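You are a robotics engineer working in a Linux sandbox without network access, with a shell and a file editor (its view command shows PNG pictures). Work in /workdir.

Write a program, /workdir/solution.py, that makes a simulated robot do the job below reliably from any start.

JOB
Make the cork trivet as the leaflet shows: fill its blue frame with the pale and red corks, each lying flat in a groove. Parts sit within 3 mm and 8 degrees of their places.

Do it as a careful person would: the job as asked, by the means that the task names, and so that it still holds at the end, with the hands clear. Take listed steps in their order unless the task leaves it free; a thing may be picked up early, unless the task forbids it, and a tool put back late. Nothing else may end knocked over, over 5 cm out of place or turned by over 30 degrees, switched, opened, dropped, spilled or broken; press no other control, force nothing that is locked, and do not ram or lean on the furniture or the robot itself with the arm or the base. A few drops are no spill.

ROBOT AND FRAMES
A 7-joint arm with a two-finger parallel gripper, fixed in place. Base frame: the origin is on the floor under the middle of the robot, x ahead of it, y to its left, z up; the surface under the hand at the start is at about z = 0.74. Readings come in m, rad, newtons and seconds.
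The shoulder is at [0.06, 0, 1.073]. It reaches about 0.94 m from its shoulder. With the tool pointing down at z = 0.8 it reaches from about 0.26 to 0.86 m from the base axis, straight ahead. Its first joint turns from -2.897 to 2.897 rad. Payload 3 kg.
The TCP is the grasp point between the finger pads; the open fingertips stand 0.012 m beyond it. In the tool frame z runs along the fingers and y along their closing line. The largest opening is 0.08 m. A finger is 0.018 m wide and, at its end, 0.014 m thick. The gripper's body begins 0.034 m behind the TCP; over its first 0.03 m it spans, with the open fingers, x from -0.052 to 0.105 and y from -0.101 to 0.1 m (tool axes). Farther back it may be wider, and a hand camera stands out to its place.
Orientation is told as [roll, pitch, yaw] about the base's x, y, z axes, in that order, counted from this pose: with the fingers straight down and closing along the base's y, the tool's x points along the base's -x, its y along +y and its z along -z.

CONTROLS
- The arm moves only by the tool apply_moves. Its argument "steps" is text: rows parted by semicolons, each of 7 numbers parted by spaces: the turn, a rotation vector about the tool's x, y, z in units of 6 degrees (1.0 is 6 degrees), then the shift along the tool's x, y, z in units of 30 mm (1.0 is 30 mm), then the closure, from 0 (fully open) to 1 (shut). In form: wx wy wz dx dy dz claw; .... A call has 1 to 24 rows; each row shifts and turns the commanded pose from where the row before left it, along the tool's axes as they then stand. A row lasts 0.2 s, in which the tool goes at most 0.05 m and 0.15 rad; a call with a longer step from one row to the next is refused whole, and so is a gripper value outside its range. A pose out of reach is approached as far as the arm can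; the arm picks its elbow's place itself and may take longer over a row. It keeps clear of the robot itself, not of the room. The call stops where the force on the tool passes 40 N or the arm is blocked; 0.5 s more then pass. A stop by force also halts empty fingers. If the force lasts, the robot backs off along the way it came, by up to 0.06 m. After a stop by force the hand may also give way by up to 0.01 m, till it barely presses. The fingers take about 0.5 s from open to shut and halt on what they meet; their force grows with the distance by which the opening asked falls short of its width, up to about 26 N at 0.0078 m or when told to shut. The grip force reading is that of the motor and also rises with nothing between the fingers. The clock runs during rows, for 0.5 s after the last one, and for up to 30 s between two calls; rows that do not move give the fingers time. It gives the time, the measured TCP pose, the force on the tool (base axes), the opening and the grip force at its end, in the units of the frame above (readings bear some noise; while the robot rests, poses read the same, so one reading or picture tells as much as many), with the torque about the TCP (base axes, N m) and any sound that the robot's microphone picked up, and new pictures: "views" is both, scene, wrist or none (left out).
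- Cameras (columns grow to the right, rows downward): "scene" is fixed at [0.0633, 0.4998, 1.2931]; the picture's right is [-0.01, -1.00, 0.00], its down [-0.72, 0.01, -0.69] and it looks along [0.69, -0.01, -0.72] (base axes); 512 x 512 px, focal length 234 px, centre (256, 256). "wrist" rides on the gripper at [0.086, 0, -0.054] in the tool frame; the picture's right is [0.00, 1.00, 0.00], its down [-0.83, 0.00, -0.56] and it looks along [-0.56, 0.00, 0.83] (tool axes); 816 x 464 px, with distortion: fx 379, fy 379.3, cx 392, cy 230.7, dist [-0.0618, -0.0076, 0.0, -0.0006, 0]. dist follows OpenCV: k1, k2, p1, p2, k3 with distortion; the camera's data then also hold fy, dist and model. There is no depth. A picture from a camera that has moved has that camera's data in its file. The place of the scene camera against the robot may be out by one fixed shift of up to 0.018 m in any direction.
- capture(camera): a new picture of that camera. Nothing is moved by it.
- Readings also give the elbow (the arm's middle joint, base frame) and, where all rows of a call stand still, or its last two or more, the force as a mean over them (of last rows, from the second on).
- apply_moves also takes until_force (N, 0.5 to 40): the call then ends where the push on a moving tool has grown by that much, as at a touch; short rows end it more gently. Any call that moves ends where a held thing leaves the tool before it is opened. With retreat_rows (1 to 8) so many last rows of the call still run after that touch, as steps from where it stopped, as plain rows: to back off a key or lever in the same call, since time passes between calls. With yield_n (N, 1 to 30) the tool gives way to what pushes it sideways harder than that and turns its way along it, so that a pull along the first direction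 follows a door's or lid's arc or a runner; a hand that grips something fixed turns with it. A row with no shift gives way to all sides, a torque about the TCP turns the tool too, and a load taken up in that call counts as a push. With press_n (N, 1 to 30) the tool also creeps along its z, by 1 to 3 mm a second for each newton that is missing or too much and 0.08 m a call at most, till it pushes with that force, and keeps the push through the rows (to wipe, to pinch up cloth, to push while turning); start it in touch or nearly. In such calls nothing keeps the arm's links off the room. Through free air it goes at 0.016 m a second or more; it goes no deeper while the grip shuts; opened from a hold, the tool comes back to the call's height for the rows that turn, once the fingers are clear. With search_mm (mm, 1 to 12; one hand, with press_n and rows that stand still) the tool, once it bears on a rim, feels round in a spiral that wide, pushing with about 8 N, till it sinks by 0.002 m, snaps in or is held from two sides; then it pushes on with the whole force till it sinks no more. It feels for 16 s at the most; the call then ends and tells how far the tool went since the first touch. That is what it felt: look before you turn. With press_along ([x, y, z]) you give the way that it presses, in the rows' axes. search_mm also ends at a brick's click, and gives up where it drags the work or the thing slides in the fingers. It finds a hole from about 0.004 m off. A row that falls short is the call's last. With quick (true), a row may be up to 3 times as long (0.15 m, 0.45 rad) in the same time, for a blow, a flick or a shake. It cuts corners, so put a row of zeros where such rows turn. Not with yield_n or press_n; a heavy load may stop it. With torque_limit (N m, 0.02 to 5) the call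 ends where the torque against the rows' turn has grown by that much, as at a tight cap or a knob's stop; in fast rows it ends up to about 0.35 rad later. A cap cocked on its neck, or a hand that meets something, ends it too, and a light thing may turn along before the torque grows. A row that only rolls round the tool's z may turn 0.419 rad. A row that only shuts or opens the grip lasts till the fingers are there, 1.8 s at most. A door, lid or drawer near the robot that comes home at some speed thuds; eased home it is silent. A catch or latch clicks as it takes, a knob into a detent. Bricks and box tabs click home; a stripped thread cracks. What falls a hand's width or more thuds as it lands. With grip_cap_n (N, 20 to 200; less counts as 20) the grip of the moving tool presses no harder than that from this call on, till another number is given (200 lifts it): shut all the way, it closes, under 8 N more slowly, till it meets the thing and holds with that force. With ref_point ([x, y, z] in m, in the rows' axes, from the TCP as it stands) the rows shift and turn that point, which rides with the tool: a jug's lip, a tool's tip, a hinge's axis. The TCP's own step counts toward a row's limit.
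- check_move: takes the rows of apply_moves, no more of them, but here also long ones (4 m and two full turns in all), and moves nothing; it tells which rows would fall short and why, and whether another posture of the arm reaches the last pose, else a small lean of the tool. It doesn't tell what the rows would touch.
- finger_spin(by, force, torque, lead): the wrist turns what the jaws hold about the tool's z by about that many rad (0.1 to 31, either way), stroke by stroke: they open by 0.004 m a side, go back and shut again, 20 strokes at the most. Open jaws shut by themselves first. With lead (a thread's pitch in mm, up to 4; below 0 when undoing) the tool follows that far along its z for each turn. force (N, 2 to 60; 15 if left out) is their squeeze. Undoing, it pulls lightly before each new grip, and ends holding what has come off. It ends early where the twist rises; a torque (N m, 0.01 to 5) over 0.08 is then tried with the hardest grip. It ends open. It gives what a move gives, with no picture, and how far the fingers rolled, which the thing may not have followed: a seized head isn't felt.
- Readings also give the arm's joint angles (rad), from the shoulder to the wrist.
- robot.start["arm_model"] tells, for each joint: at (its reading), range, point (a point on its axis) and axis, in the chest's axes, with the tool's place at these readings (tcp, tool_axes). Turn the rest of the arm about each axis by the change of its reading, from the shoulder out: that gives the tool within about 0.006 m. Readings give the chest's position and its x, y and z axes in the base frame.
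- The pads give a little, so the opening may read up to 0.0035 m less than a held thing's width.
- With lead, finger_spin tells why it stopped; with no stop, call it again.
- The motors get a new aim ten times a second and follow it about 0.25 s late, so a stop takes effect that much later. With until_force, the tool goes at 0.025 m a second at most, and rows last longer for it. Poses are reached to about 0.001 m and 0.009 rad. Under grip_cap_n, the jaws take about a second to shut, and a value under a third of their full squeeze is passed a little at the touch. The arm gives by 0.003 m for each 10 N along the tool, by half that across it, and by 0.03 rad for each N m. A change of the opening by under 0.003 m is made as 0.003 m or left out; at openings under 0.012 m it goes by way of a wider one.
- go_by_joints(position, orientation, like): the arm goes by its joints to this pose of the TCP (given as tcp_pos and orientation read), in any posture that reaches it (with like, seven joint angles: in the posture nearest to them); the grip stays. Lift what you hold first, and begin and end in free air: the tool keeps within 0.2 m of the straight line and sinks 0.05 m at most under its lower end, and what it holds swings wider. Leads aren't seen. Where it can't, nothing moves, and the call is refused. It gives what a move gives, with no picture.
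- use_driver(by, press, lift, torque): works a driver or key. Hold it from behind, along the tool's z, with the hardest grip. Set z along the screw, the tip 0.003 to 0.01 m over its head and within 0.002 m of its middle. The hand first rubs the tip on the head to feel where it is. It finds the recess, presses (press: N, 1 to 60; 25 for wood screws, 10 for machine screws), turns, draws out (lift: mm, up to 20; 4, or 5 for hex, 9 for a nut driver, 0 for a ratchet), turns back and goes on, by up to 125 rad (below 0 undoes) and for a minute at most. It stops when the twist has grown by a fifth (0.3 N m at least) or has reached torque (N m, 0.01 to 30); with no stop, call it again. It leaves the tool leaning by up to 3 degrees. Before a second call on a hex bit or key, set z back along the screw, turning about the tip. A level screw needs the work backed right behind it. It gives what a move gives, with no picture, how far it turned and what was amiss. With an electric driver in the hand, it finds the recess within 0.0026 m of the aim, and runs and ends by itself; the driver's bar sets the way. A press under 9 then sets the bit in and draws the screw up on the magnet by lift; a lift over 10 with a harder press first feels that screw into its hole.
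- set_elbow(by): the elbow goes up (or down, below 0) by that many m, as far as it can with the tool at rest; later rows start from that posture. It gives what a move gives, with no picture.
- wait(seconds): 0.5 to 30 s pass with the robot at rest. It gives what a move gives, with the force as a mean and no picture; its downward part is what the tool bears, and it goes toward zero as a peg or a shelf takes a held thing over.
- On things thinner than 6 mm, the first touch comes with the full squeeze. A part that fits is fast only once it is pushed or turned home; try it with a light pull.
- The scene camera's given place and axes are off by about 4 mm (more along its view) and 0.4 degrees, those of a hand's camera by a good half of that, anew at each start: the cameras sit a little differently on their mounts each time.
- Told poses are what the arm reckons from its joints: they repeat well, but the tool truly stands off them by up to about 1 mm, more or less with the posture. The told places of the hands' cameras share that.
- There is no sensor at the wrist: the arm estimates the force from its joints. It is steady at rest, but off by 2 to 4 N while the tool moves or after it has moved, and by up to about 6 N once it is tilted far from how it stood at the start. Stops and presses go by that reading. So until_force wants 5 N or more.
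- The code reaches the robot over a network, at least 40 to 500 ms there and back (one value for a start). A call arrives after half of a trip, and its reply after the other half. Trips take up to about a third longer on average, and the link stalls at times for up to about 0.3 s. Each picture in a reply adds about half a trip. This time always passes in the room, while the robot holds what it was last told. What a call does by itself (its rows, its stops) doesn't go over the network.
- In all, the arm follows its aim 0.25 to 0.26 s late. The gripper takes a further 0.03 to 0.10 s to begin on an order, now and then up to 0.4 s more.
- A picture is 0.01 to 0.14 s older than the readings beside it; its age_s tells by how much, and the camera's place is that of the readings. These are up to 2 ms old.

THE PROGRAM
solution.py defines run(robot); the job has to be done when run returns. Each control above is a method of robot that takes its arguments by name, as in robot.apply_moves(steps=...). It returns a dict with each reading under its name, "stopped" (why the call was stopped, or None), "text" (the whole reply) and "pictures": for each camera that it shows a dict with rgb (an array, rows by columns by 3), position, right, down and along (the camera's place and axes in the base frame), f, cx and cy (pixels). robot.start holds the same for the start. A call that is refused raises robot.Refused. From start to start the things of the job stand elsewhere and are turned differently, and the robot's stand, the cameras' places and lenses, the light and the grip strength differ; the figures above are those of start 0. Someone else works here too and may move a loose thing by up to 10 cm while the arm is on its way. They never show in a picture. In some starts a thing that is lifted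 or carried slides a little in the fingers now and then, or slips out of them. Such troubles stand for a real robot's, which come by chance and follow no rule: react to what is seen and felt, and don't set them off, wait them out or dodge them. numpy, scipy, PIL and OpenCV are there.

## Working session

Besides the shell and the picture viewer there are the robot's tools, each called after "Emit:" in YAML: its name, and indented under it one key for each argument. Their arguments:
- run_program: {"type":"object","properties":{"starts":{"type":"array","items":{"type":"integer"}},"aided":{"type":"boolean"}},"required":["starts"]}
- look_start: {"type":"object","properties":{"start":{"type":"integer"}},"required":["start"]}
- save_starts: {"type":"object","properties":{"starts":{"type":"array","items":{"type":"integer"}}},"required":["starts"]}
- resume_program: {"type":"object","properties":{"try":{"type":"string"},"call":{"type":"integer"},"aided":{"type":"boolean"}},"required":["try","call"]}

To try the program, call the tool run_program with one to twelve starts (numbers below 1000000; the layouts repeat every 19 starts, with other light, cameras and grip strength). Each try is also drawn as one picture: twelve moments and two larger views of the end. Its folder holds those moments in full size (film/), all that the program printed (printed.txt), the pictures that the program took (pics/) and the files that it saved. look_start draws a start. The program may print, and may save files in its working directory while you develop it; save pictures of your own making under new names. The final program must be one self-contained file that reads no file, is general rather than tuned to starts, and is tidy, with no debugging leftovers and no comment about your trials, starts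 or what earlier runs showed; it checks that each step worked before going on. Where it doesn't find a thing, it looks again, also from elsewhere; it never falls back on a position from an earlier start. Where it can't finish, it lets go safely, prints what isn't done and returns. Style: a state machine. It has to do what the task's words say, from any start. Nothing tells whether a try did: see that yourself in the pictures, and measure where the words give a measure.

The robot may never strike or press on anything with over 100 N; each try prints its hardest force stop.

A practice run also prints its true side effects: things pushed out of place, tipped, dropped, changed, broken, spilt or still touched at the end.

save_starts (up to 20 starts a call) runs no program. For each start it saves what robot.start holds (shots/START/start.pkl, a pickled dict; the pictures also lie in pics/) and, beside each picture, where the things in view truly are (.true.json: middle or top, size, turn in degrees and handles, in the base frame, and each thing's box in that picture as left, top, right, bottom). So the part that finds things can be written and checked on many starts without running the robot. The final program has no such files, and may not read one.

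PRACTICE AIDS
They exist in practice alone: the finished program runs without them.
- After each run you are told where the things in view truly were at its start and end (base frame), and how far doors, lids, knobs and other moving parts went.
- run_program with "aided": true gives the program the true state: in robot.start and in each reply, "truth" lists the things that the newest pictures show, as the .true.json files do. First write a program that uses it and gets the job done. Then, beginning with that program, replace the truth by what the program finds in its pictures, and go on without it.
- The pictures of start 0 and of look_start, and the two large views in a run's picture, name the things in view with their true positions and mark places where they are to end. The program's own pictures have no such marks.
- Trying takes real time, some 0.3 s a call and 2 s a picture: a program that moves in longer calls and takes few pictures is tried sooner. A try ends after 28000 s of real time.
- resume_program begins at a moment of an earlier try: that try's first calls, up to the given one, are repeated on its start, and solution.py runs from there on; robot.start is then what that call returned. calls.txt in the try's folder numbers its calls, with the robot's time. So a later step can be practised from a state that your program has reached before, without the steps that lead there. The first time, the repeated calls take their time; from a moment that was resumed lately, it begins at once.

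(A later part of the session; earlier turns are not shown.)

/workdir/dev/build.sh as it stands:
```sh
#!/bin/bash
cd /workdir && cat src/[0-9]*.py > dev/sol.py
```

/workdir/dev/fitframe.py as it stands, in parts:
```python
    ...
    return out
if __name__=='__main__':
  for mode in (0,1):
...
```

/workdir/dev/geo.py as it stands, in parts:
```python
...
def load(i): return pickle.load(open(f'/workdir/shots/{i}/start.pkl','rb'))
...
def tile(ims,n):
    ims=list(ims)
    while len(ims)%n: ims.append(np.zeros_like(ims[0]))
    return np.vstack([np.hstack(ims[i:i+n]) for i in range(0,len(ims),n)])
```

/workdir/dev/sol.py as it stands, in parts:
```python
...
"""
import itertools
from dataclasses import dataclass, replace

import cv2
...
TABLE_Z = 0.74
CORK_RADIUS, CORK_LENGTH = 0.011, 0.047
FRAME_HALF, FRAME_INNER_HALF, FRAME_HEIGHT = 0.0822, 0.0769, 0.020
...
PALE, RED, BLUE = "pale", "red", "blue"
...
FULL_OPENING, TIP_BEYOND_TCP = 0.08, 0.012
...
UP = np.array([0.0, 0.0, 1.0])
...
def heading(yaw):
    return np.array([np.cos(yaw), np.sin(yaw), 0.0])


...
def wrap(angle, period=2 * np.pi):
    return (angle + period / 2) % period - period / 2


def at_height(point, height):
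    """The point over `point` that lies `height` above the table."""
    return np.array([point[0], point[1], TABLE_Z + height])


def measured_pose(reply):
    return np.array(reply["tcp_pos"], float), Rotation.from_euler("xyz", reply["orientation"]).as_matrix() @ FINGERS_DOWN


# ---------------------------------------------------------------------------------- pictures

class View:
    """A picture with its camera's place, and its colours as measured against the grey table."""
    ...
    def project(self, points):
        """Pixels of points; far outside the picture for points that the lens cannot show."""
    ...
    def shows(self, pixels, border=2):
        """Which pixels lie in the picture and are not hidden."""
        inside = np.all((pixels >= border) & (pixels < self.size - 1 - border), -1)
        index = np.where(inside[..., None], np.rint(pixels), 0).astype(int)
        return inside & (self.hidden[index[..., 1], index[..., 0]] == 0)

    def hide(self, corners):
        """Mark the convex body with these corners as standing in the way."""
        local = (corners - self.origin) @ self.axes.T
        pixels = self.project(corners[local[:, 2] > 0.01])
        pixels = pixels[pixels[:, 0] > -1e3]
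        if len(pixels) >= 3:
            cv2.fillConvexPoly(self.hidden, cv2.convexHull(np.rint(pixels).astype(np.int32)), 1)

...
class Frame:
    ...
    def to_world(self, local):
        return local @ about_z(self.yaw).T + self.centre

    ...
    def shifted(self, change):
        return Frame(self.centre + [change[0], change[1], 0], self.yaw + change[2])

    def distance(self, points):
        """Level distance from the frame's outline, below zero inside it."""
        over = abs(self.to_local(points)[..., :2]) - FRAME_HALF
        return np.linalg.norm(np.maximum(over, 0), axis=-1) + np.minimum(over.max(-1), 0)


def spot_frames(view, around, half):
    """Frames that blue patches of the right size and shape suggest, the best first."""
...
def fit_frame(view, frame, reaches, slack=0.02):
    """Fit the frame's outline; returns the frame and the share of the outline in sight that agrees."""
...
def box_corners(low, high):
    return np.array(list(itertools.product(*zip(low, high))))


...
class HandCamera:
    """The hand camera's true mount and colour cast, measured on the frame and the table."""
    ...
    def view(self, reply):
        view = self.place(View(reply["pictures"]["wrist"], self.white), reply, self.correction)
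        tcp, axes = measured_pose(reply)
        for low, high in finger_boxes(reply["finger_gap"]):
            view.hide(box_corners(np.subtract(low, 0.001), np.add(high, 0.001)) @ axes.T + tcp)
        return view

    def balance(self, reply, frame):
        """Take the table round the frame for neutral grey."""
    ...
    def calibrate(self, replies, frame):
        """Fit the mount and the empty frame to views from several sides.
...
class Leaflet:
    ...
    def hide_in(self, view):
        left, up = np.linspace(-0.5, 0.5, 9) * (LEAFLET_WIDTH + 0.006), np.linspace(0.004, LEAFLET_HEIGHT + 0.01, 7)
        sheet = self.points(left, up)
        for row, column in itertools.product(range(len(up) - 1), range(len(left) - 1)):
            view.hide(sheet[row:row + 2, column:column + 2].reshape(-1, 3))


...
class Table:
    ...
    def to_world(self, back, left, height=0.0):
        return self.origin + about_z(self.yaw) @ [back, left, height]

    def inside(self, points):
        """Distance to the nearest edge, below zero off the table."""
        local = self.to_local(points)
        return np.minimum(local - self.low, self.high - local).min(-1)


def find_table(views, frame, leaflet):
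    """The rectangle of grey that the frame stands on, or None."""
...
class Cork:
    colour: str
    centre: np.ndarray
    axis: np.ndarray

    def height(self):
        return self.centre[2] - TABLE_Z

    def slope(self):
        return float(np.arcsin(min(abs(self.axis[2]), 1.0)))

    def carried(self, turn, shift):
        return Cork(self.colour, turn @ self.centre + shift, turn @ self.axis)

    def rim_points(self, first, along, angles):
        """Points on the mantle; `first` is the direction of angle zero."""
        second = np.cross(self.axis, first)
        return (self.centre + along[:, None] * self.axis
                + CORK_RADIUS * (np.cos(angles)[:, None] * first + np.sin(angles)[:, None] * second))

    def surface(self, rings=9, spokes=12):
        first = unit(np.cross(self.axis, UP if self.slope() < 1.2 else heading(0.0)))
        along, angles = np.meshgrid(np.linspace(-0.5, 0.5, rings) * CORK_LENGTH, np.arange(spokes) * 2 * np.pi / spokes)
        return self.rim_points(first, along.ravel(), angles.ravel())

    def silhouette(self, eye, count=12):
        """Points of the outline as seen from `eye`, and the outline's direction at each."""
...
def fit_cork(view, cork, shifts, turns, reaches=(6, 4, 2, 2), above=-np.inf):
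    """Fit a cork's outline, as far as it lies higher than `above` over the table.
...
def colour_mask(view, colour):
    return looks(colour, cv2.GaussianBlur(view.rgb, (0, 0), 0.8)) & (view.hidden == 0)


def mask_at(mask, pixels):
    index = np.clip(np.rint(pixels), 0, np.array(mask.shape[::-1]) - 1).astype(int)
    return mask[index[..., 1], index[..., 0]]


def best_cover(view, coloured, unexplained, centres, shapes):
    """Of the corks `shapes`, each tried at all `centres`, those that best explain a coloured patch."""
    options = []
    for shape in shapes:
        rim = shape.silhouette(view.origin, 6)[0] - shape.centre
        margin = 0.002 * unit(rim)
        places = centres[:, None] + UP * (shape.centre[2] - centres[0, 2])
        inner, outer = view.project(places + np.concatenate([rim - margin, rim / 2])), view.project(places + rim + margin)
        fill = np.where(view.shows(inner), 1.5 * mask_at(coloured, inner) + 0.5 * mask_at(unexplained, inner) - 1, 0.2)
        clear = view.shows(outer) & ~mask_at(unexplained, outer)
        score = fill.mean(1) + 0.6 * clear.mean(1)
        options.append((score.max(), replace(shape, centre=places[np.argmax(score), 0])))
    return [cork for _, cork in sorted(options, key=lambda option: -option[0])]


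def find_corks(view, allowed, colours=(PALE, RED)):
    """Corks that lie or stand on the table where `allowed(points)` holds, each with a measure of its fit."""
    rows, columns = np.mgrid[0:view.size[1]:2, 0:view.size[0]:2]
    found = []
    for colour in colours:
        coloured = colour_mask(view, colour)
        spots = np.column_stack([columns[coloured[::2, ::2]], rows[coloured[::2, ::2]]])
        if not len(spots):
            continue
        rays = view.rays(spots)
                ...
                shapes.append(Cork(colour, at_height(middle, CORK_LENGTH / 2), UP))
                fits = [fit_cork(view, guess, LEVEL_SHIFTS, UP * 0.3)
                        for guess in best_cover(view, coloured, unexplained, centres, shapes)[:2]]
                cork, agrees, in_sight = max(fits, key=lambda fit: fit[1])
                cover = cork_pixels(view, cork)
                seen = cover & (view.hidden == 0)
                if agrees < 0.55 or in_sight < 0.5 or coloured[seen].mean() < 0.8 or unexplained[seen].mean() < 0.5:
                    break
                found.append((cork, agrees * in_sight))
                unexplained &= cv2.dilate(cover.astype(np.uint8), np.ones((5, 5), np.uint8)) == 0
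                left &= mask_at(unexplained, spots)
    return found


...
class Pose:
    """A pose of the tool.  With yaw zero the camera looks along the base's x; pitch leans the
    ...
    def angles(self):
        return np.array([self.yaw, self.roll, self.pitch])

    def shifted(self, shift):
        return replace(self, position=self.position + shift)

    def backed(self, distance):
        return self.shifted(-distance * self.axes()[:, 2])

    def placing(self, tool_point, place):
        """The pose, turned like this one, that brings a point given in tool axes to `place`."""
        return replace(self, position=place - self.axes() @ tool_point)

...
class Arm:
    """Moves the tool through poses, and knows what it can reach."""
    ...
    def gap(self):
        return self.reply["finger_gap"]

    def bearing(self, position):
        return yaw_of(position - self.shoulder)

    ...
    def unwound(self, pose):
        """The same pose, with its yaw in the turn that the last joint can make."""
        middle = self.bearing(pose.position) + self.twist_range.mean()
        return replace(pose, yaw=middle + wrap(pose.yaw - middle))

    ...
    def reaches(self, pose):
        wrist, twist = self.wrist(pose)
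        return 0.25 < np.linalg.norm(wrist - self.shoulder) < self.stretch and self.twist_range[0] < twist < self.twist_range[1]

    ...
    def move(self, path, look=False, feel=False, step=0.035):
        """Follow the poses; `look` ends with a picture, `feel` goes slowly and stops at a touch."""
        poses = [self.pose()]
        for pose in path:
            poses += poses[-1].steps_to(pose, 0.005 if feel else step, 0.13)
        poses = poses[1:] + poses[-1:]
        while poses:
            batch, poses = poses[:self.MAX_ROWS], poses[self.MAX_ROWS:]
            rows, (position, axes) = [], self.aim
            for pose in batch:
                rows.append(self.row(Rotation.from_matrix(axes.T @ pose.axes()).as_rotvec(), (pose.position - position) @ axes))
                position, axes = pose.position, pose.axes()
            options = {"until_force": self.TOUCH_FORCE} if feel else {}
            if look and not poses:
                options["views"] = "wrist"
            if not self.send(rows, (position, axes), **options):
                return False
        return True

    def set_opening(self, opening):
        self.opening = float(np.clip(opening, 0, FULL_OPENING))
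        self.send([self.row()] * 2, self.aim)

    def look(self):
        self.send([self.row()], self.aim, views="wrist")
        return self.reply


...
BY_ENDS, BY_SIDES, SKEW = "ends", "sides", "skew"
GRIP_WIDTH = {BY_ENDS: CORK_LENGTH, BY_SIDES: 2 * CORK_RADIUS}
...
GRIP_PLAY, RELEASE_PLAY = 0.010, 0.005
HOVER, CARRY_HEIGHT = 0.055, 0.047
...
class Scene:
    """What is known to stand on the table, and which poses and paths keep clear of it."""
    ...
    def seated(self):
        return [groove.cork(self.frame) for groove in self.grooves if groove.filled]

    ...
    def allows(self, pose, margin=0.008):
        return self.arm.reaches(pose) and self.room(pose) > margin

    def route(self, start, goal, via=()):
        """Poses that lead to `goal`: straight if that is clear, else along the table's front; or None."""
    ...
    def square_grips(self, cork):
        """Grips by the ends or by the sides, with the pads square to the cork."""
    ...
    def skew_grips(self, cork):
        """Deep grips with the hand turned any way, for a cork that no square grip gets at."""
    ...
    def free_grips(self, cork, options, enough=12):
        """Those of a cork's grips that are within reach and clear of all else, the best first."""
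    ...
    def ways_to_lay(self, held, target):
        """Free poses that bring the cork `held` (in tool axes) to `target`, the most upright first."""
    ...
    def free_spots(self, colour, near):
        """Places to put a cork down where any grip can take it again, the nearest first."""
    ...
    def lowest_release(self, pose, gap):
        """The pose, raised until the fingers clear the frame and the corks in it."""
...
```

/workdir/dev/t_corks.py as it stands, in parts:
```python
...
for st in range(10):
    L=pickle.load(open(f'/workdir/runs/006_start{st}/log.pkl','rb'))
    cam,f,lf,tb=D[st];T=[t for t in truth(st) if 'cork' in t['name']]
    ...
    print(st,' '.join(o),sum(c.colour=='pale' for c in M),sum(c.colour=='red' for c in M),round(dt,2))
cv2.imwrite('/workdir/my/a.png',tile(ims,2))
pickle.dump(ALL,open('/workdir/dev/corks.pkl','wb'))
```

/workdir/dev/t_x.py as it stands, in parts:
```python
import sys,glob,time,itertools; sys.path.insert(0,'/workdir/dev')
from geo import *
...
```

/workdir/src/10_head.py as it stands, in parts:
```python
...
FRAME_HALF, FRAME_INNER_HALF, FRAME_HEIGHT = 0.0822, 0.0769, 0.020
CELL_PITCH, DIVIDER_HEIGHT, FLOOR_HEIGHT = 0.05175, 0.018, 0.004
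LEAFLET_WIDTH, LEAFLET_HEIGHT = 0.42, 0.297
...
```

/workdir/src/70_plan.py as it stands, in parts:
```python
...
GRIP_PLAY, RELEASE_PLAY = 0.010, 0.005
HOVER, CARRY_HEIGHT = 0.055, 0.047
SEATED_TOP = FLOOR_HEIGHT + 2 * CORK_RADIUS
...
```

```bash
cd /workdir && python3 - <<'EOF'
def sub(path,a,b,n=1):
    s=open(path).read();assert s.count(a)>=1,(path,a);open(path,'w').write(s.replace(a,b,n))
sub('src/50_corks.py','''    axis: np.ndarray

    def height''','''    axis: np.ndarray
    trust: float = 0.0

    def height''')
sub('src/50_corks.py','''    def rim_points(''','''    def overlaps(self, other):
        cores = [cork.centre + np.linspace(-1, 1, 7)[:, None] * (CORK_LENGTH / 2 - CORK_RADIUS) * cork.axis for cork in (self, other)]
        return np.linalg.norm(cores[0][:, None] - cores[1], axis=2).min() < 1.5 * CORK_RADIUS

    def rim_points(''')
sub('src/50_corks.py','''"""Corks that lie or stand on the table where `allowed(points)` holds, each with a measure of its fit."""''','''"""Corks that lie or stand on the table where `allowed(points)` holds."""''')
sub('src/50_corks.py','''found.append((cork, agrees * in_sight))''','''found.append(replace(cork, trust=agrees * in_sight / np.linalg.norm(cork.centre - view.origin)))''')
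sub('src/50_corks.py','''def best_cover(''','''def cover_share(view, cork, coloured):
    """The share of a cork's place in the picture that shows its colour; None if it is mostly out of sight."""
    rim = cork.silhouette(view.origin)[0] - cork.centre
    pixels = view.project(cork.centre + np.concatenate([0.85 * rim, 0.5 * rim]))
    seen = view.shows(pixels)
    return float(mask_at(coloured, pixels)[seen].mean()) if seen.mean() > 0.7 else None


def best_cover(''')
sub('src/10_head.py','import itertools\n','import itertools\nfrom collections import Counter\n')
EOF
cat > src/80_job.py <<'EOF'
# ------------------------------------------------------------------------------------ the job

class Stuck(Exception):
    """The job cannot go on."""


class Job:
    """The state machine.  Each state is a method that returns the next state."""

    def __init__(self, robot):
        self.robot = robot
        self.arm = Arm(robot)
        self.camera = HandCamera(robot.start)
        self.scene = None
        self.visits = Counter()
        self.frame = self.leaflet = None
        self.shots = []
        self.groove = self.grip = self.held = self.lay_pose = None
        self.set_aside = []

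    def run(self):
        state = self.find_frame
        try:
            while state is not None:
                self.visits[state.__name__] += 1
                if self.visits[state.__name__] > 12:
                    raise Stuck(f"no progress in state {state.__name__}")
                state = state()
        except (Stuck, self.robot.Refused) as trouble:
            print("Stopped:", trouble)

    # Looking

    def viewpoint(self, target, yaw, height, back):
        """The pose that puts the camera `height` over the table and `back` short of the target."""
        pose = self.arm.unwound(Pose(target, yaw).placing(self.camera.offset, at_height(target, height) - back * heading(yaw)))
        for _ in range(30):
            if self.arm.reaches(pose.shifted(0.02 * heading(self.arm.bearing(pose.position)))):
                break
            pose = pose.shifted(-0.01 * heading(self.arm.bearing(pose.position)))
        return pose

    def shot_from(self, pose):
        """A picture from a pose high over the table."""
        if not self.arm.move([pose], look=True):
            self.arm.look()
        return self.arm.reply

    def travel(self, goal, via=(), look=True):
        path = self.scene.route(self.arm.pose(), goal, via) or self.scene.route(self.arm.pose(), goal)
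        if path is None:
            raise Stuck("no free path")
        return self.arm.move(path, look=look)

    def view(self, reply=None):
        view = self.camera.view(reply or self.arm.reply)
        self.scene.leaflet.hide_in(view)
        return view

    def note_corks(self, reply=None):
        """Take over what a picture shows of the corks on the table."""
        scene, view = self.scene, self.view(reply)
        view.hide(scene.frame.to_world(box_corners([-FRAME_HALF, -FRAME_HALF, 0], [FRAME_HALF, FRAME_HALF, FRAME_HEIGHT])))
        for cork in scene.seated():
            view.hide(cork.surface(2, 12))
        masks = {colour: colour_mask(view, colour) for colour in (PALE, RED)}
        for cork in scene.loose[:]:
            share = cover_share(view, cork, masks[cork.colour])
            if share is not None and np.linalg.norm(cork.centre - view.origin) < 0.5:
                if share < 0.35:
                    scene.loose.remove(cork)
                elif share < 0.85:
                    cork.trust = 0.0
        for cork in find_corks(view, lambda p: (scene.table.inside(p) > 0) & (scene.frame.distance(p) > 0)):
            rivals = [other for other in scene.loose if cork.overlaps(other)]
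            if all(cork.trust > 0.75 * other.trust for other in rivals):
                scene.loose = [other for other in scene.loose if other not in rivals] + [cork]

    # States

    def find_frame(self):
        start = self.arm.pose()
        high = replace(start, position=at_height(start.position, 0.32), roll=0.0, pitch=0.0)
        pictures = list(self.robot.start["pictures"].values())
        spots = sorted((spot for picture in pictures for spot in spot_frames(View(picture), start.position, 0.7)), key=lambda s: s[0])
        self.arm.opening = FULL_OPENING
        self.arm.move([high])
        centre = spots[0][1].centre
        yaw = self.arm.bearing(centre)
        self.shots = [self.shot_from(self.viewpoint(centre, yaw, 0.36, 0.17))]
        frame = spot_frames(self.camera.view(self.shots[0]), centre, 0.3)[0][1]
        self.camera.balance(self.shots[0], frame)
        self.frame, share = fit_frame(self.camera.view(self.shots[0]), frame, (14, 5))
        return self.find_leaflet

    def find_leaflet(self):
        yaw = self.arm.bearing(self.frame.centre)
        for left, height in ((-0.08, 0.31), (0.08, 0.33), (0.0, 0.42), (-0.14, 0.38)):
            target = self.frame.centre + left * heading(yaw + np.pi / 2)
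            self.shots.append(self.shot_from(self.viewpoint(target, yaw, height, 0.16)))
            self.leaflet = find_leaflet([self.camera.view(shot) for shot in self.shots], self.frame)
            if self.leaflet is not None:
                return self.measure
        return self.find_frame

    def measure(self):
        centre, yaw = self.frame.centre, self.leaflet.yaw
        aside = 0.27 * heading(yaw + np.pi / 2)
        right, first, middle, second, left = (self.shot_from(self.viewpoint(*place)) for place in (
            (centre - aside, yaw, 0.35, 0.17), (centre, yaw - 1.2, 0.24, 0.11), (centre, yaw, 0.20, 0.11),
            (centre, yaw + 1.2, 0.24, 0.11), (centre + aside, yaw, 0.35, 0.17)))
        frame, error = self.camera.calibrate([*self.shots[:2], first, middle, second], self.frame)
        print("calibration", error)
        if error > 0.8:
            return self.find_frame
        leaflet = find_leaflet([self.camera.view(shot) for shot in (*self.shots[:2], right, middle, left)], frame) or self.leaflet
        views = [self.camera.view(shot) for shot in (*self.shots[:2], right, first, middle, second, left)]
        for view in views:
            leaflet.hide_in(view)
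        table = find_table(views, frame, leaflet)
        if table is None:
            return self.find_frame
        if heading(frame.yaw + np.pi / 2) @ heading(table.yaw) < 0:
            frame = frame.shifted([0, 0, np.pi])
        self.scene = Scene(self.arm, frame, leaflet, table)
        for shot in (self.shots[0], right, left):
            self.note_corks(shot)
        print("corks", Counter(cork.colour for cork in self.scene.loose))
        return self.choose

    def best_grip(self, corks, direct):
        """The best grip on one of the corks; if `direct`, one with which it can go into the groove."""
        scene, best = self.scene, None
        target = self.groove.cork(scene.frame)
        for cork in corks:
            for grip in scene.free_grips(cork, scene.square_grips(cork)):
                grip.cost += np.linalg.norm(cork.centre - target.centre)
                if best is not None and grip.cost >= best.cost:
                    break
                if not direct or scene.ways_to_lay(grip.held(), target):
                    best = grip
                    break
        if best is None and not direct:
            best = next((grip for cork in corks for grip in scene.free_grips(cork, scene.skew_grips(cork))), None)
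        return best

    def choose(self):
        scene = self.scene
        self.groove = next((groove for groove in scene.grooves if not groove.filled), None)
        if self.groove is None:
            return self.inspect
        corks = [cork for cork in scene.loose if cork.colour == self.groove.colour]
        if not corks:
            raise Stuck("no cork")
        self.grip, self.direct = self.best_grip(corks, True), True
        if self.grip is None:
            self.grip, self.direct = self.best_grip(corks, False), False
        if self.grip is None:
            print("no grip")
            self.groove.filled = True
            return self.choose
        return self.approach

    def approach(self):
        planned, hover = self.grip, self.grip.pose.backed(HOVER)
        self.arm.opening = min(planned.opening, FULL_OPENING)
        if not self.travel(hover):
            raise Stuck("stopped on the way")
        self.note_corks()
        corks = [cork for cork in self.scene.loose if cork.colour == planned.cork.colour and cork.overlaps(planned.cork)]
        if not corks:
            return self.choose
        cork = min(corks, key=lambda cork: np.linalg.norm(cork.centre - planned.cork.centre))
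        options = self.scene.skew_grips(cork) if planned.kind == SKEW else self.scene.square_grips(cork)
        options = (grip for grip in options if grip.kind == planned.kind and abs(grip.pose.angles() - planned.pose.angles()).max() < 0.25)
        grips = self.scene.free_grips(cork, options)
        if not grips:
            return self.choose
        self.grip = grips[0]
        print("grip", self.grip.kind, cork.colour, cork.centre.round(4), np.degrees(self.grip.pose.angles()).round(), "moved", (1000 * (cork.centre - planned.cork.centre)).round(1), round(cork.trust, 1))
        return self.approach if np.linalg.norm(cork.centre - planned.cork.centre) > 0.012 else self.grasp

    def grasp(self):
        grip, arm = self.grip, self.arm
        arm.opening = min(grip.opening, FULL_OPENING)
        arm.move([grip.pose.backed(HOVER - 0.015)])
        if not arm.move([grip.pose], feel=True):
            raise Stuck("touch on the way down " + str(arm.reply["stopped"]))
        arm.set_opening(0.0)
        print("gap", arm.gap())
        self.width = arm.gap()
        if arm.gap() < 0.015:
            raise Stuck("missed")
        self.scene.loose.remove(grip.cork)
        self.held = grip.held()
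        lifted = grip.pose.backed(0.012)
        lifted = lifted.shifted(UP * (TABLE_Z + CARRY_HEIGHT - (lifted.position + lifted.axes() @ self.held.centre)[2]))
        if not arm.move([grip.pose.backed(0.012), lifted]):
            raise Stuck("lift " + str(arm.reply["stopped"]))
        return self.carry if self.direct else self.put_aside

    def put_aside(self):
        scene, arm, held = self.scene, self.arm, self.held
        now = arm.pose()
        for spot in scene.free_spots(held.colour, now.position):
            for turn in np.radians([0, 30, -30, 60, -60, 90, -90]):
                pose = arm.unwound(replace(now, yaw=now.yaw + turn).placing(held.centre, spot.centre))
                above = pose.shifted(UP * (CARRY_HEIGHT - CORK_RADIUS))
                if scene.allows(pose, 0.015) and scene.allows(pose.backed(HOVER), 0.015) and scene.route(now, above):
                    if not self.travel(above, look=False):
                        raise Stuck("aside " + str(arm.reply["stopped"]))
                    arm.move([pose.shifted(UP * 0.001)], feel=True)
                    arm.set_opening(self.width + 0.012)
                    arm.move([pose.backed(HOVER)], look=True)
                    self.note_corks()
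                    return self.choose
        raise Stuck("no spot")

    def carry(self):
        scene = self.scene
        target = self.groove.cork(scene.frame)
        ways = scene.ways_to_lay(self.held, target)
        if not ways:
            return self.put_aside
        self.lay_pose = ways[0]
        start, goal = self.arm.pose(), self.lay_pose.shifted(UP * (CARRY_HEIGHT - target.height()))
        line = np.linspace(start.position, goal.position, 60)
        entry = line[max(np.argmax(scene.frame.distance(line) < 0.035) - 1, 0)]
        if not self.travel(goal, via=[replace(goal, position=entry)]):
            raise Stuck("carry " + str(self.arm.reply["stopped"]))
        return self.aim

    def aim(self):
        scene, arm = self.scene, self.arm
        view = self.view()
        tcp, axes = measured_pose(arm.reply)
        cork = self.held.carried(axes, tcp)
        fitted, agrees, in_sight = fit_cork(view, cork, [0.0015 * axes[:, 0], 0.0004 * axes[:, 2]], [0.01 * axes[:, 1]], (10, 6, 3, 2))
        view.hide(fitted.surface(2, 24))
        frame, share = fit_frame(view, scene.frame, (8, 4, 2), slack=0.002)
        print("aim", (1000 * (fitted.centre - cork.centre) @ axes).round(1), round(agrees, 2), round(in_sight, 2), "frame",
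              (1000 * (frame.centre - scene.frame.centre)).round(1), round(np.degrees(frame.yaw - scene.frame.yaw), 2), round(share, 2))
        self.held = fitted.carried(axes.T, -axes.T @ tcp)
        ways = scene.ways_to_lay(self.held, self.groove.cork(scene.frame))
        self.lay_pose = min(ways, key=lambda pose: abs(pose.angles() - self.lay_pose.angles()).sum())
        return self.lay

    def lay(self):
        scene, arm = self.scene, self.arm
        width = GRIP_WIDTH[self.grip.kind]
        release = scene.lowest_release(self.lay_pose, width)
        above = replace(release, position=at_height(release.position, arm.pose().position[2] - TABLE_Z - 0.004))
        arrived = arm.move([above, release], feel=True)
        print("lay", self.groove.step, arrived, arm.reply["stopped"], round(1000 * (release.position - self.lay_pose.position)[2], 1), (1000 * (measured_pose(arm.reply)[0] - release.position)).round(1))
        arm.set_opening(width + RELEASE_PLAY)
        arm.move([release.shifted(UP * 0.04)], look=True)
        return self.check

    def check(self):
        self.groove.filled = True
        self.visits.clear()
        return self.choose

    def inspect(self):
        self.arm.opening = FULL_OPENING
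        for turn in (-1.0, 0.0, 1.0):
            self.travel(self.viewpoint(self.scene.frame.centre, self.scene.table.yaw + turn, 0.22, 0.11))
        return None


def run(robot):
    Job(robot).run()
EOF
cat > dev/wrap.py <<'EOF'


# ---- DEV LOGGING (not part of the final program)
_real_run = run


def run(robot):
    import pickle, traceback, builtins, time
    log = []

    def pack(r):
        r = dict(r)
        r["pictures"] = {k: {**p, "rgb": cv2.imencode(".png", p["rgb"], [cv2.IMWRITE_PNG_COMPRESSION, 1])[1]} for k, p in r.get("pictures", {}).items()}
        return r

    class Proxy:
        Refused = robot.Refused
        start = robot.start

        def __getattr__(self, name):
            def call(**kw):
                r = getattr(robot, name)(**kw)
                log.append((name, kw, pack(r)))
                return r
            return call
    log.append(("start", {}, pack(robot.start)))
    lines = []
    global print
    print = lambda *a: lines.append(f"[{len(log) - 1}] " + " ".join(str(x) for x in a))
    try:
        _real_run(Proxy())
    except Exception:
        lines.append(traceback.format_exc())
    pickle.dump(log, open("log.pkl", "wb"))
    open("trace.txt", "w").write("\n".join(lines) + "\n")
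    builtins.print(lines[-1][-300:] if lines else "", "| calls", len(log) - 1, "cpu", round(time.process_time()))
EOF
cat > dev/deploy.sh <<'EOF'
#!/bin/bash
cd /workdir && dev/build.sh && cat dev/sol.py dev/wrap.py > solution.py && python3 -c "import ast;ast.parse(open('solution.py').read())" && wc -l solution.py
EOF
chmod +x dev/deploy.sh; dev/deploy.sh
```

```text
1352 solution.py
```

Emit:
run_program:
  starts: [4]
  aided: true

```text
start 4: the program ran to its end; ended at 66 s after 31 calls; force stops 0; side effects: none; picture: runs/007_start4/film.png
truly, at the start (base frame, m): trivet frame middle [0.443, 0.398, 0.75], turned 138.0 degrees; pale cork middle [0.608, 0.326, 0.751], turned 57.0 degrees; pale cork middle [0.515, 0.211, 0.751], turned 43.0 degrees; pale cork middle [0.327, 0.594, 0.751], turned -113.0 degrees; pale cork middle [0.584, 0.157, 0.751], turned -113.0 degrees; pale cork middle [0.378, 0.525, 0.751], turned -126.0 degrees; pale cork middle [0.636, 0.216, 0.751], turned 58.0 degrees; pale cork middle [0.776, 0.27, 0.751], turned 19.0 degrees; pale cork middle [0.655, 0.072, 0.751], turned -125.0 degrees; pale cork middle [0.706, 0.141, 0.751], turned -11.0 degrees; pale cork middle [0.264, 0.543, 0.751], turned -174.0 degrees; red cork middle [0.193, 0.618, 0.751], turned 52.0 degrees; red cork middle [0.317, 0.452, 0.751], turned -139.0 degrees; red cork middle [0.537, 0.267, 0.751], turned 78.0 degrees; red cork middle [0.338, 0.497, 0.751], turned 26.0 degrees; red cork middle [0.272, 0.716, 0.751], turned 59.0 degrees
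truly, at the end (base frame, m): trivet frame middle [0.443, 0.398, 0.75], turned 138.0 degrees; pale cork middle [0.608, 0.326, 0.751], turned 57.0 degrees; pale cork middle [0.53, 0.228, 0.751], turned -136.0 degrees; pale cork middle [0.431, 0.461, 0.758], turned -89.0 degrees; pale cork middle [0.584, 0.157, 0.751], turned -113.0 degrees; pale cork middle [0.448, 0.481, 0.758], turned -87.0 degrees; pale cork middle [0.636, 0.216, 0.751], turned 58.0 degrees; pale cork middle [0.776, 0.27, 0.751], turned 19.0 degrees; pale cork middle [0.655, 0.072, 0.751], turned -125.0 degrees; pale cork middle [0.706, 0.141, 0.751], turned -11.0 degrees; pale cork middle [0.264, 0.543, 0.751], turned -174.0 degrees; red cork middle [0.193, 0.618, 0.751], turned 52.0 degrees; red cork middle [0.317, 0.452, 0.751], turned -139.0 degrees; red cork middle [0.537, 0.267, 0.751], turned 78.0 degrees; red cork middle [0.338, 0.497, 0.751], turned 26.0 degrees; red cork middle [0.272, 0.716, 0.751], turned 59.0 degrees
[31] Stopped: lift stopped in row 3: the held thing left the tool; the commanded pose is now the measured one | calls 31 cpu 11
```

```bash
cd /workdir && cat runs/007_start4/trace.txt && cat > dev/logs.py <<'EOF'
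import sys; sys.path.insert(0,'/workdir/dev')
from geo import *
import glob
def rundir(x):
    return x if '/' in x else sorted(glob.glob(f'/workdir/runs/{x}*'))[0]
def loadlog(x): return pickle.load(open(rundir(x)+'/log.pkl','rb'))
def unpack(r):
    r=dict(r);r['pictures']={k:{**p,'rgb':cv2.imdecode(p['rgb'],1)} for k,p in r['pictures'].items()};return r
def pic(L,i,flip=True):
    im=unpack(L[i][2])['pictures']['wrist']['rgb'][...,::-1]
    im=np.ascontiguousarray(im[::-1,::-1] if flip else im)
    cv2.putText(im,str(i),(5,25),0,.8,(0,255,255),2);return im
def show(x,idx,n=2,scale=1,out='/workdir/my/a.png'):
    L=loadlog(x);im=tile([pic(L,i) for i in idx],n)
    cv2.imwrite(out,cv2.resize(im,None,fx=scale,fy=scale,interpolation=cv2.INTER_AREA))
def calls(x,a=0,b=None):
    L=loadlog(x)
    for i,(n,kw,r) in list(enumerate(L))[a:b]:
        print(i,r['time_s'],len(kw.get('steps','').split(';')),'F' if 'until_force' in kw else '','P' if r['pictures'] else '',np.round(r['tcp_pos'],4).tolist(),np.round(r['orientation'],2).tolist(),'gap',r['finger_gap'],r['grasp_force'],r['ft_force'],r['stopped'] or '',[l for l in r['text'].split('\n') if 'sound' in l or 'heard' in l] or '')
if __name__=='__main__':
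    if sys.argv[1]=='show': show(sys.argv[2],eval(sys.argv[3]),*map(eval,sys.argv[4:]))
    if sys.argv[1]=='calls': calls(sys.argv[2],*map(int,sys.argv[3:]))
EOF
python3 dev/logs.py calls 007 9
```

```text
[8] calibration 0.27951675889452454
[8] corks Counter({'pale': 10, 'red': 8})
[9] grip ends pale [0.3791 0.5249 0.751 ] [53.  0.  0.] moved [-0.3 -0.4  0. ] 6.1
[12] gap 0.0462
[14] aim [-0.4  0.   0.1] 0.8 0.42 frame [0.9 0.6 0. ] 0.08 1.0
[15] lay 2 True None 1.3 [0.1 0.3 1.5]
[18] grip ends pale [0.3271 0.594  0.751 ] [67.  0.  0.] moved [0.2 0.1 0. ] 6.0
[21] gap 0.0462
[23] aim [ 0. -0. -0.] 0.7 0.62 frame [0.7 0.5 0. ] -0.07 1.04
[24] lay 2 False stopped in row 8: the force on the tool changed by as much as was asked; the commanded pose now lies on the row's line, as far along as the tool got 1.3 [0.2 0.  1.7]
[27] grip ends pale [0.5153 0.211  0.751 ] [43.  0.  0.] moved [0.5 0.7 0. ] 6.0
[30] gap 0.0462
[31] Stopped: lift stopped in row 3: the held thing left the tool; the commanded pose is now the measured one
9 27.1 9  P [0.3795, 0.5248, 0.8222] [-0.0, 0.0, 0.92] gap 0.057 0.0 [0.7, -0.2, 0.4]  
10 28.5 2   [0.379, 0.525, 0.8078] [-0.0, 0.0, 0.92] gap 0.057 0.3 [0.2, -1.0, 0.4]  
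11 31.0 9 F  [0.3787, 0.5249, 0.768] [-0.0, 0.0, 0.92] gap 0.057 0.1 [-0.4, 1.2, 0.4]  
12 32.2 2   [0.3787, 0.5249, 0.7681] [-0.0, 0.0, 0.93] gap 0.0462 39.2 [-0.1, 0.5, 0.1]  
13 33.5 3   [0.3795, 0.5253, 0.8038] [-0.0, 0.0, 0.93] gap 0.0462 38.8 [-0.4, 0.5, 0.2]  
14 34.9 4  P [0.4488, 0.4805, 0.8036] [0.0, -0.0, 0.83] gap 0.0462 39.1 [-0.4, 0.5, 1.1]  
15 37.3 8 F  [0.4486, 0.4804, 0.7749] [0.0, -0.0, 0.83] gap 0.0462 38.8 [-0.4, 0.0, 3.9]  
16 38.6 2   [0.4482, 0.4802, 0.7735] [0.0, -0.0, 0.83] gap 0.0522 0.1 [-1.3, 0.6, 0.6]  
17 39.8 3  P [0.4482, 0.4799, 0.8133] [0.0, -0.0, 0.83] gap 0.0522 0.1 [0.9, 0.6, -0.3]  
18 42.5 6  P [0.3267, 0.5939, 0.8228] [-0.0, 0.0, 1.18] gap 0.057 0.1 [-0.3, 1.4, 0.9]  
19 43.9 2   [0.3266, 0.5937, 0.8078] [-0.0, 0.0, 1.18] gap 0.057 0.1 [0.5, 0.2, -0.2]  
20 46.3 9 F  [0.327, 0.5942, 0.7679] [-0.0, 0.0, 1.18] gap 0.057 0.0 [-0.3, 0.3, 0.7]  
21 48.0 2   [0.3269, 0.5943, 0.768] [-0.0, 0.0, 1.18] gap 0.0462 39.3 [-0.3, 0.3, 0.6]  
22 49.3 3   [0.327, 0.5935, 0.8038] [0.0, 0.0, 1.17] gap 0.0462 38.6 [-0.8, -0.2, 0.1]  
23 51.2 6  P [0.4315, 0.4606, 0.8034] [0.0, 0.01, 0.83] gap 0.0462 39.4 [-0.6, -0.8, 0.4]  
24 53.7 8 F  [0.4316, 0.4613, 0.775] [-0.0, -0.0, 0.83] gap 0.0462 39.3 [-0.1, 0.4, 1.3] stopped in row 8: the force on the tool changed by as much as was asked; the commanded pose now lies on the row's line, as far along as the tool got 
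25 54.9 2   [0.4316, 0.4613, 0.775] [-0.0, -0.0, 0.83] gap 0.0522 0.1 [-0.2, 0.4, 0.7]  
26 56.2 3  P [0.4319, 0.4616, 0.8136] [-0.0, -0.0, 0.83] gap 0.0522 0.0 [-0.2, 1.2, 0.2]  
27 59.4 9  P [0.5147, 0.2103, 0.8231] [0.0, -0.0, 0.76] gap 0.057 0.0 [0.4, -0.4, 0.5]  
28 60.8 2   [0.5152, 0.2106, 0.8077] [0.0, -0.0, 0.76] gap 0.057 0.0 [-0.4, -0.4, -0.1]  
29 63.3 9 F  [0.5154, 0.2113, 0.7678] [0.0, 0.0, 0.76] gap 0.057 0.0 [0.0, 1.2, 0.4]  
30 65.0 2   [0.5154, 0.2112, 0.7679] [0.0, 0.0, 0.75] gap 0.0462 38.7 [0.1, 0.7, 0.5]  
31 66.3 3   [0.5147, 0.2106, 0.8037] [0.0, 0.0, 0.75] gap 0.0 27.4 [-0.2, 0.3, -0.1] stopped in row 3: the held thing left the tool; the commanded pose is now the measured one 
```

```bash
cd /workdir && python3 dev/logs.py show 007 "[9,14,17,23,26,27]" 2; python3 - <<'EOF'
import sys; sys.path.insert(0,'/workdir/dev')
from logs import *
L=loadlog('007');print(L[31][2]['text']);print([ (i,[t for t in L[i][2].get('truth',[]) if 'cork' in t['name'] and t['centre'][2]>.752]) for i in (14,17)])
EOF
```

```text
time_s: 66.3
tcp_pos: [0.5147, 0.2106, 0.8037]
orientation: [0.004, 0.005, 0.75]
ft_force: [-0.2, 0.3, -0.1]
ft_torque: [-0.15, -0.03, -0.03]
finger_gap: 0.0
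grasp_force: 27.4
joint angles: [0.326, 0.38, 0.096, 2.377, -0.089, 0.393, -0.253]
elbow: [0.241, 0.0689, 1.336]
joints allow a turn about the tool's z of: [3.142, -4.014]
chest position: [0.0, -0.0001, 1.073]
chest axes: [[1.0, 0.0, 0.0], [0.0, 1.0, 0.0], [0.0, 0.0, 1.0]]
stopped in row 3: the held thing left the tool; the commanded pose is now the measured one
[(14, [{'name': 'pale cork', 'centre': [0.448, 0.48, 0.787], 'size': [0.022, 0.022, 0.047], 'yaw': 119.0, 'tilt': 90, 'foot_top_z': [0.775, 0.798]}]), (17, [{'name': 'pale cork', 'centre': [0.448, 0.481, 0.758], 'size': [0.022, 0.022, 0.047], 'yaw': -95.0, 'tilt': 90, 'foot_top_z': [0.747, 0.769]}])]
```

View /workdir/my/a.png

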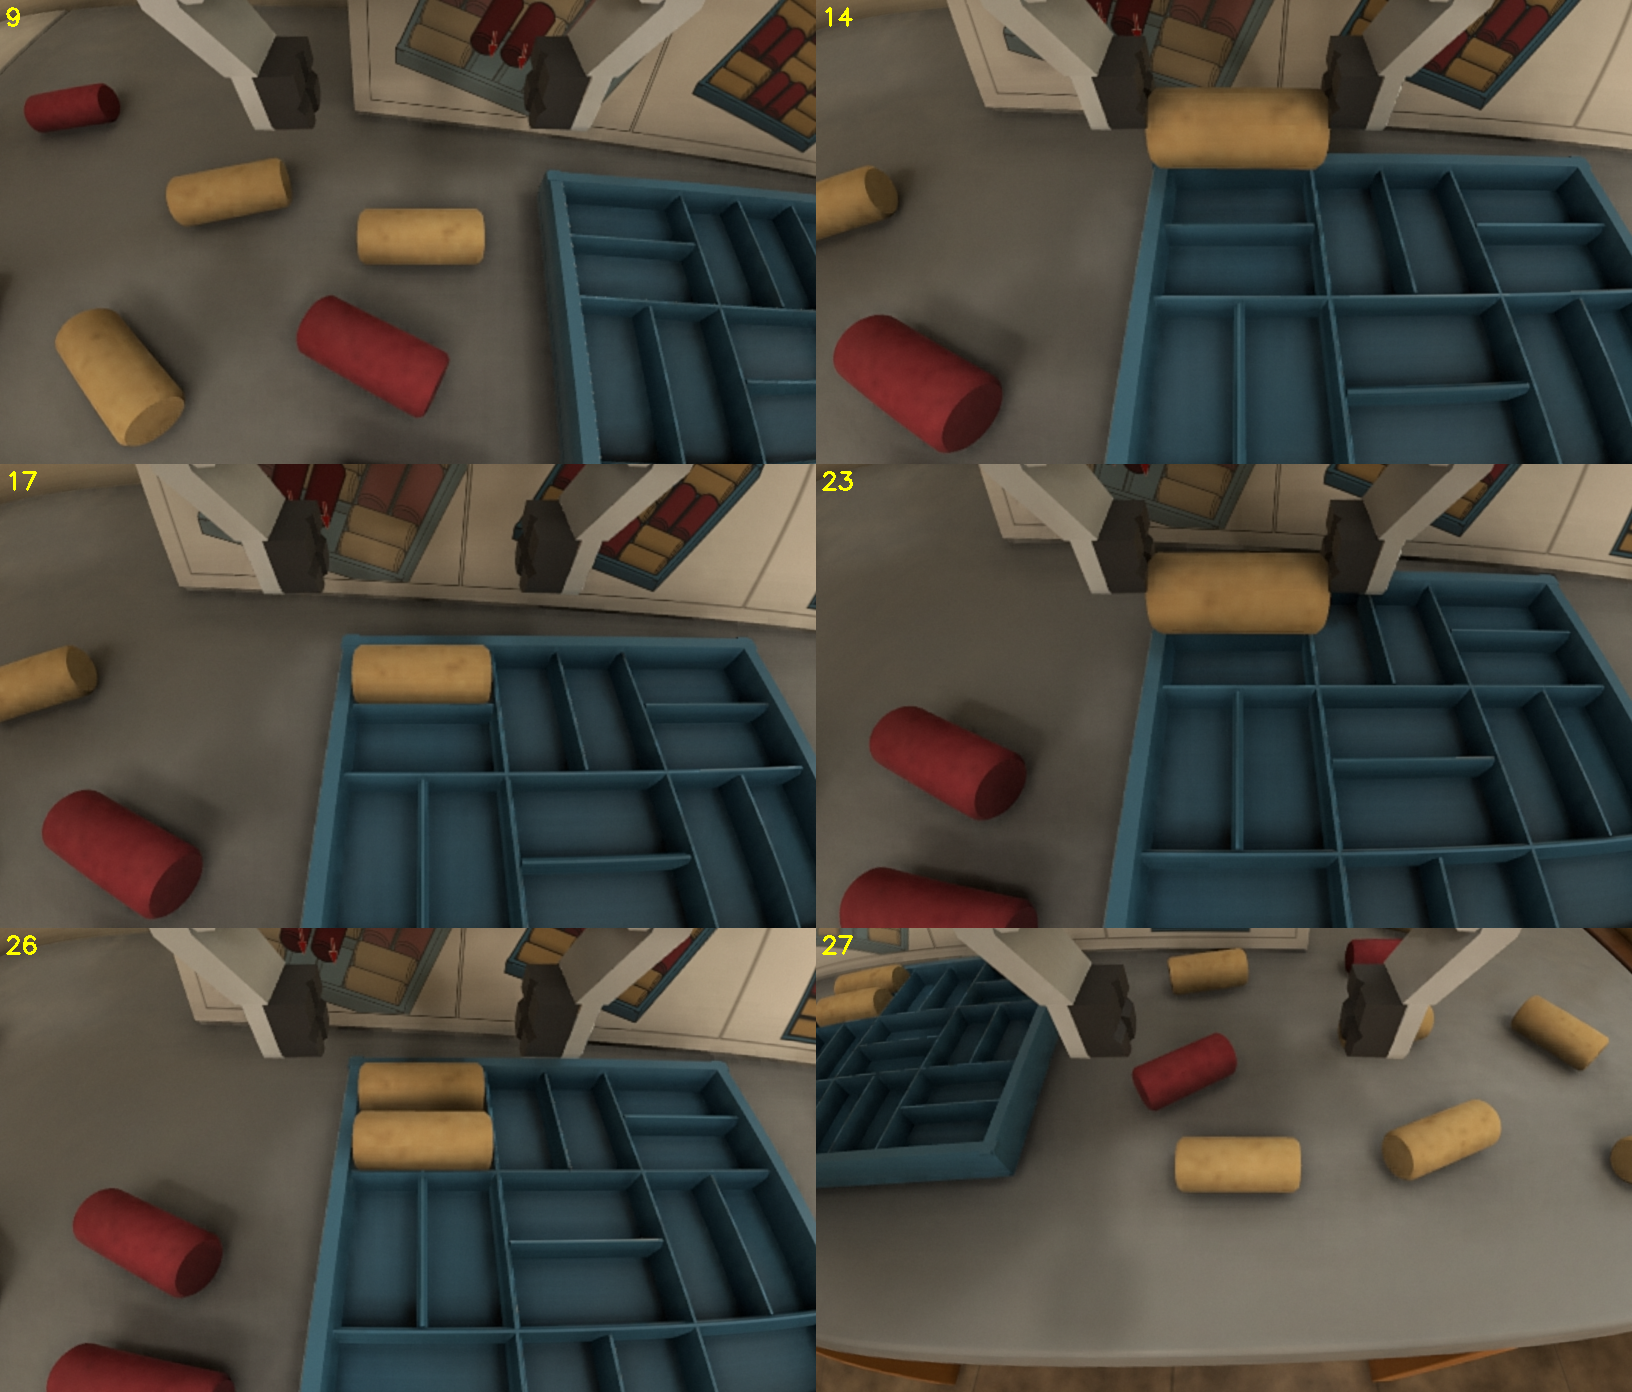

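```bash
cd /workdir && python3 - <<'EOF'
def sub(path,a,b,n=1):
    s=open(path).read();assert s.count(a)>=1,(path,a);open(path,'w').write(s.replace(a,b,n))
sub('src/10_head.py','0.05175, 0.018, 0.004','0.05175, 0.018, 0.007')
sub('src/70_plan.py','HOVER, CARRY_HEIGHT = 0.055, 0.047','HOVER, CARRY_HEIGHT = 0.055, 0.050')
J='src/80_job.py'
sub(J,'''class Job:''','''class Interrupted(Exception):
    """A move was stopped, or a cork left the fingers."""


class Job:''')
sub(J,'''                state = state()
''','''                try:
                    state = state()
                except Interrupted as trouble:
                    print("interrupted", trouble)
                    state = self.recover
''')
sub(J,'''        return self.arm.move(path, look=look)
''','''        self.go(path, look=look, step=0.025 if self.holding() else 0.04)

    def go(self, path, **options):
        if not self.arm.move(path, **options):
            raise Interrupted(self.arm.reply["stopped"])

    def holding(self):
        return self.arm.opening == 0 and self.arm.gap() > 0.012
''')
sub(J,'''        if not self.travel(hover):
            raise Stuck("stopped on the way")
''','''        self.travel(hover)
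''')
sub(J,'''        if not arm.move([grip.pose], feel=True):
            raise Stuck("touch on the way down " + str(arm.reply["stopped"]))
''','''        self.go([grip.pose], feel=True)
''')
sub(J,'''            raise Stuck("missed")''','''            raise Interrupted("missed")''')
sub(J,'''        if not arm.move([grip.pose.backed(0.012), lifted]):
            raise Stuck("lift " + str(arm.reply["stopped"]))
''','''        self.go([grip.pose.backed(0.012), lifted], step=0.015)
''')
sub(J,'''                    if not self.travel(above, look=False):
                        raise Stuck("aside " + str(arm.reply["stopped"]))
''','''                    self.travel(above, look=False)
''')
sub(J,'''        if not self.travel(goal, via=[replace(goal, position=entry)]):
            raise Stuck("carry " + str(self.arm.reply["stopped"]))
''','''        self.travel(goal, via=[replace(goal, position=entry)])
''')
sub(J,'''        if not corks:
            raise Stuck("no cork")
''','''        if not corks:
            if self.visits["survey"] > 1:
                print("no cork")
                self.groove.filled = True
                return self.choose
            return self.survey
''')
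sub(J,'''        arm.set_opening(width + RELEASE_PLAY)
''','''        if not self.holding():
            raise Interrupted("lost")
        arm.set_opening(width + RELEASE_PLAY)
''')
sub(J,'''    def inspect(self):
''','''    def recover(self):
        if self.holding():
            return self.put_aside
        self.arm.move([self.arm.pose().backed(0.04)])
        return self.survey

    def survey(self):
        self.arm.opening = FULL_OPENING
        centre, yaw = self.scene.frame.centre, self.scene.table.yaw
        aside = 0.27 * heading(yaw + np.pi / 2)
        for place in ((centre - aside, yaw, 0.33, 0.17), (centre, yaw - 1.2, 0.20, 0.13), (centre, yaw, 0.20, 0.13),
                      (centre, yaw + 1.2, 0.20, 0.13), (centre + aside, yaw, 0.33, 0.17)):
            self.travel(self.viewpoint(*place))
            self.note_corks()
        print("corks", Counter(cork.colour for cork in self.scene.loose))
        return self.choose

    def inspect(self):
''')
sub(J,'''        for turn in (-1.0, 0.0, 1.0):
            self.travel(self.viewpoint(self.scene.frame.centre, self.scene.table.yaw + turn, 0.22, 0.11))''','''        for turn in (-1.2, 0.0, 1.2):
            self.travel(self.viewpoint(self.scene.frame.centre, self.scene.table.yaw + turn, 0.20, 0.13))''')
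EOF
dev/deploy.sh
```

```text
1385 solution.py
```

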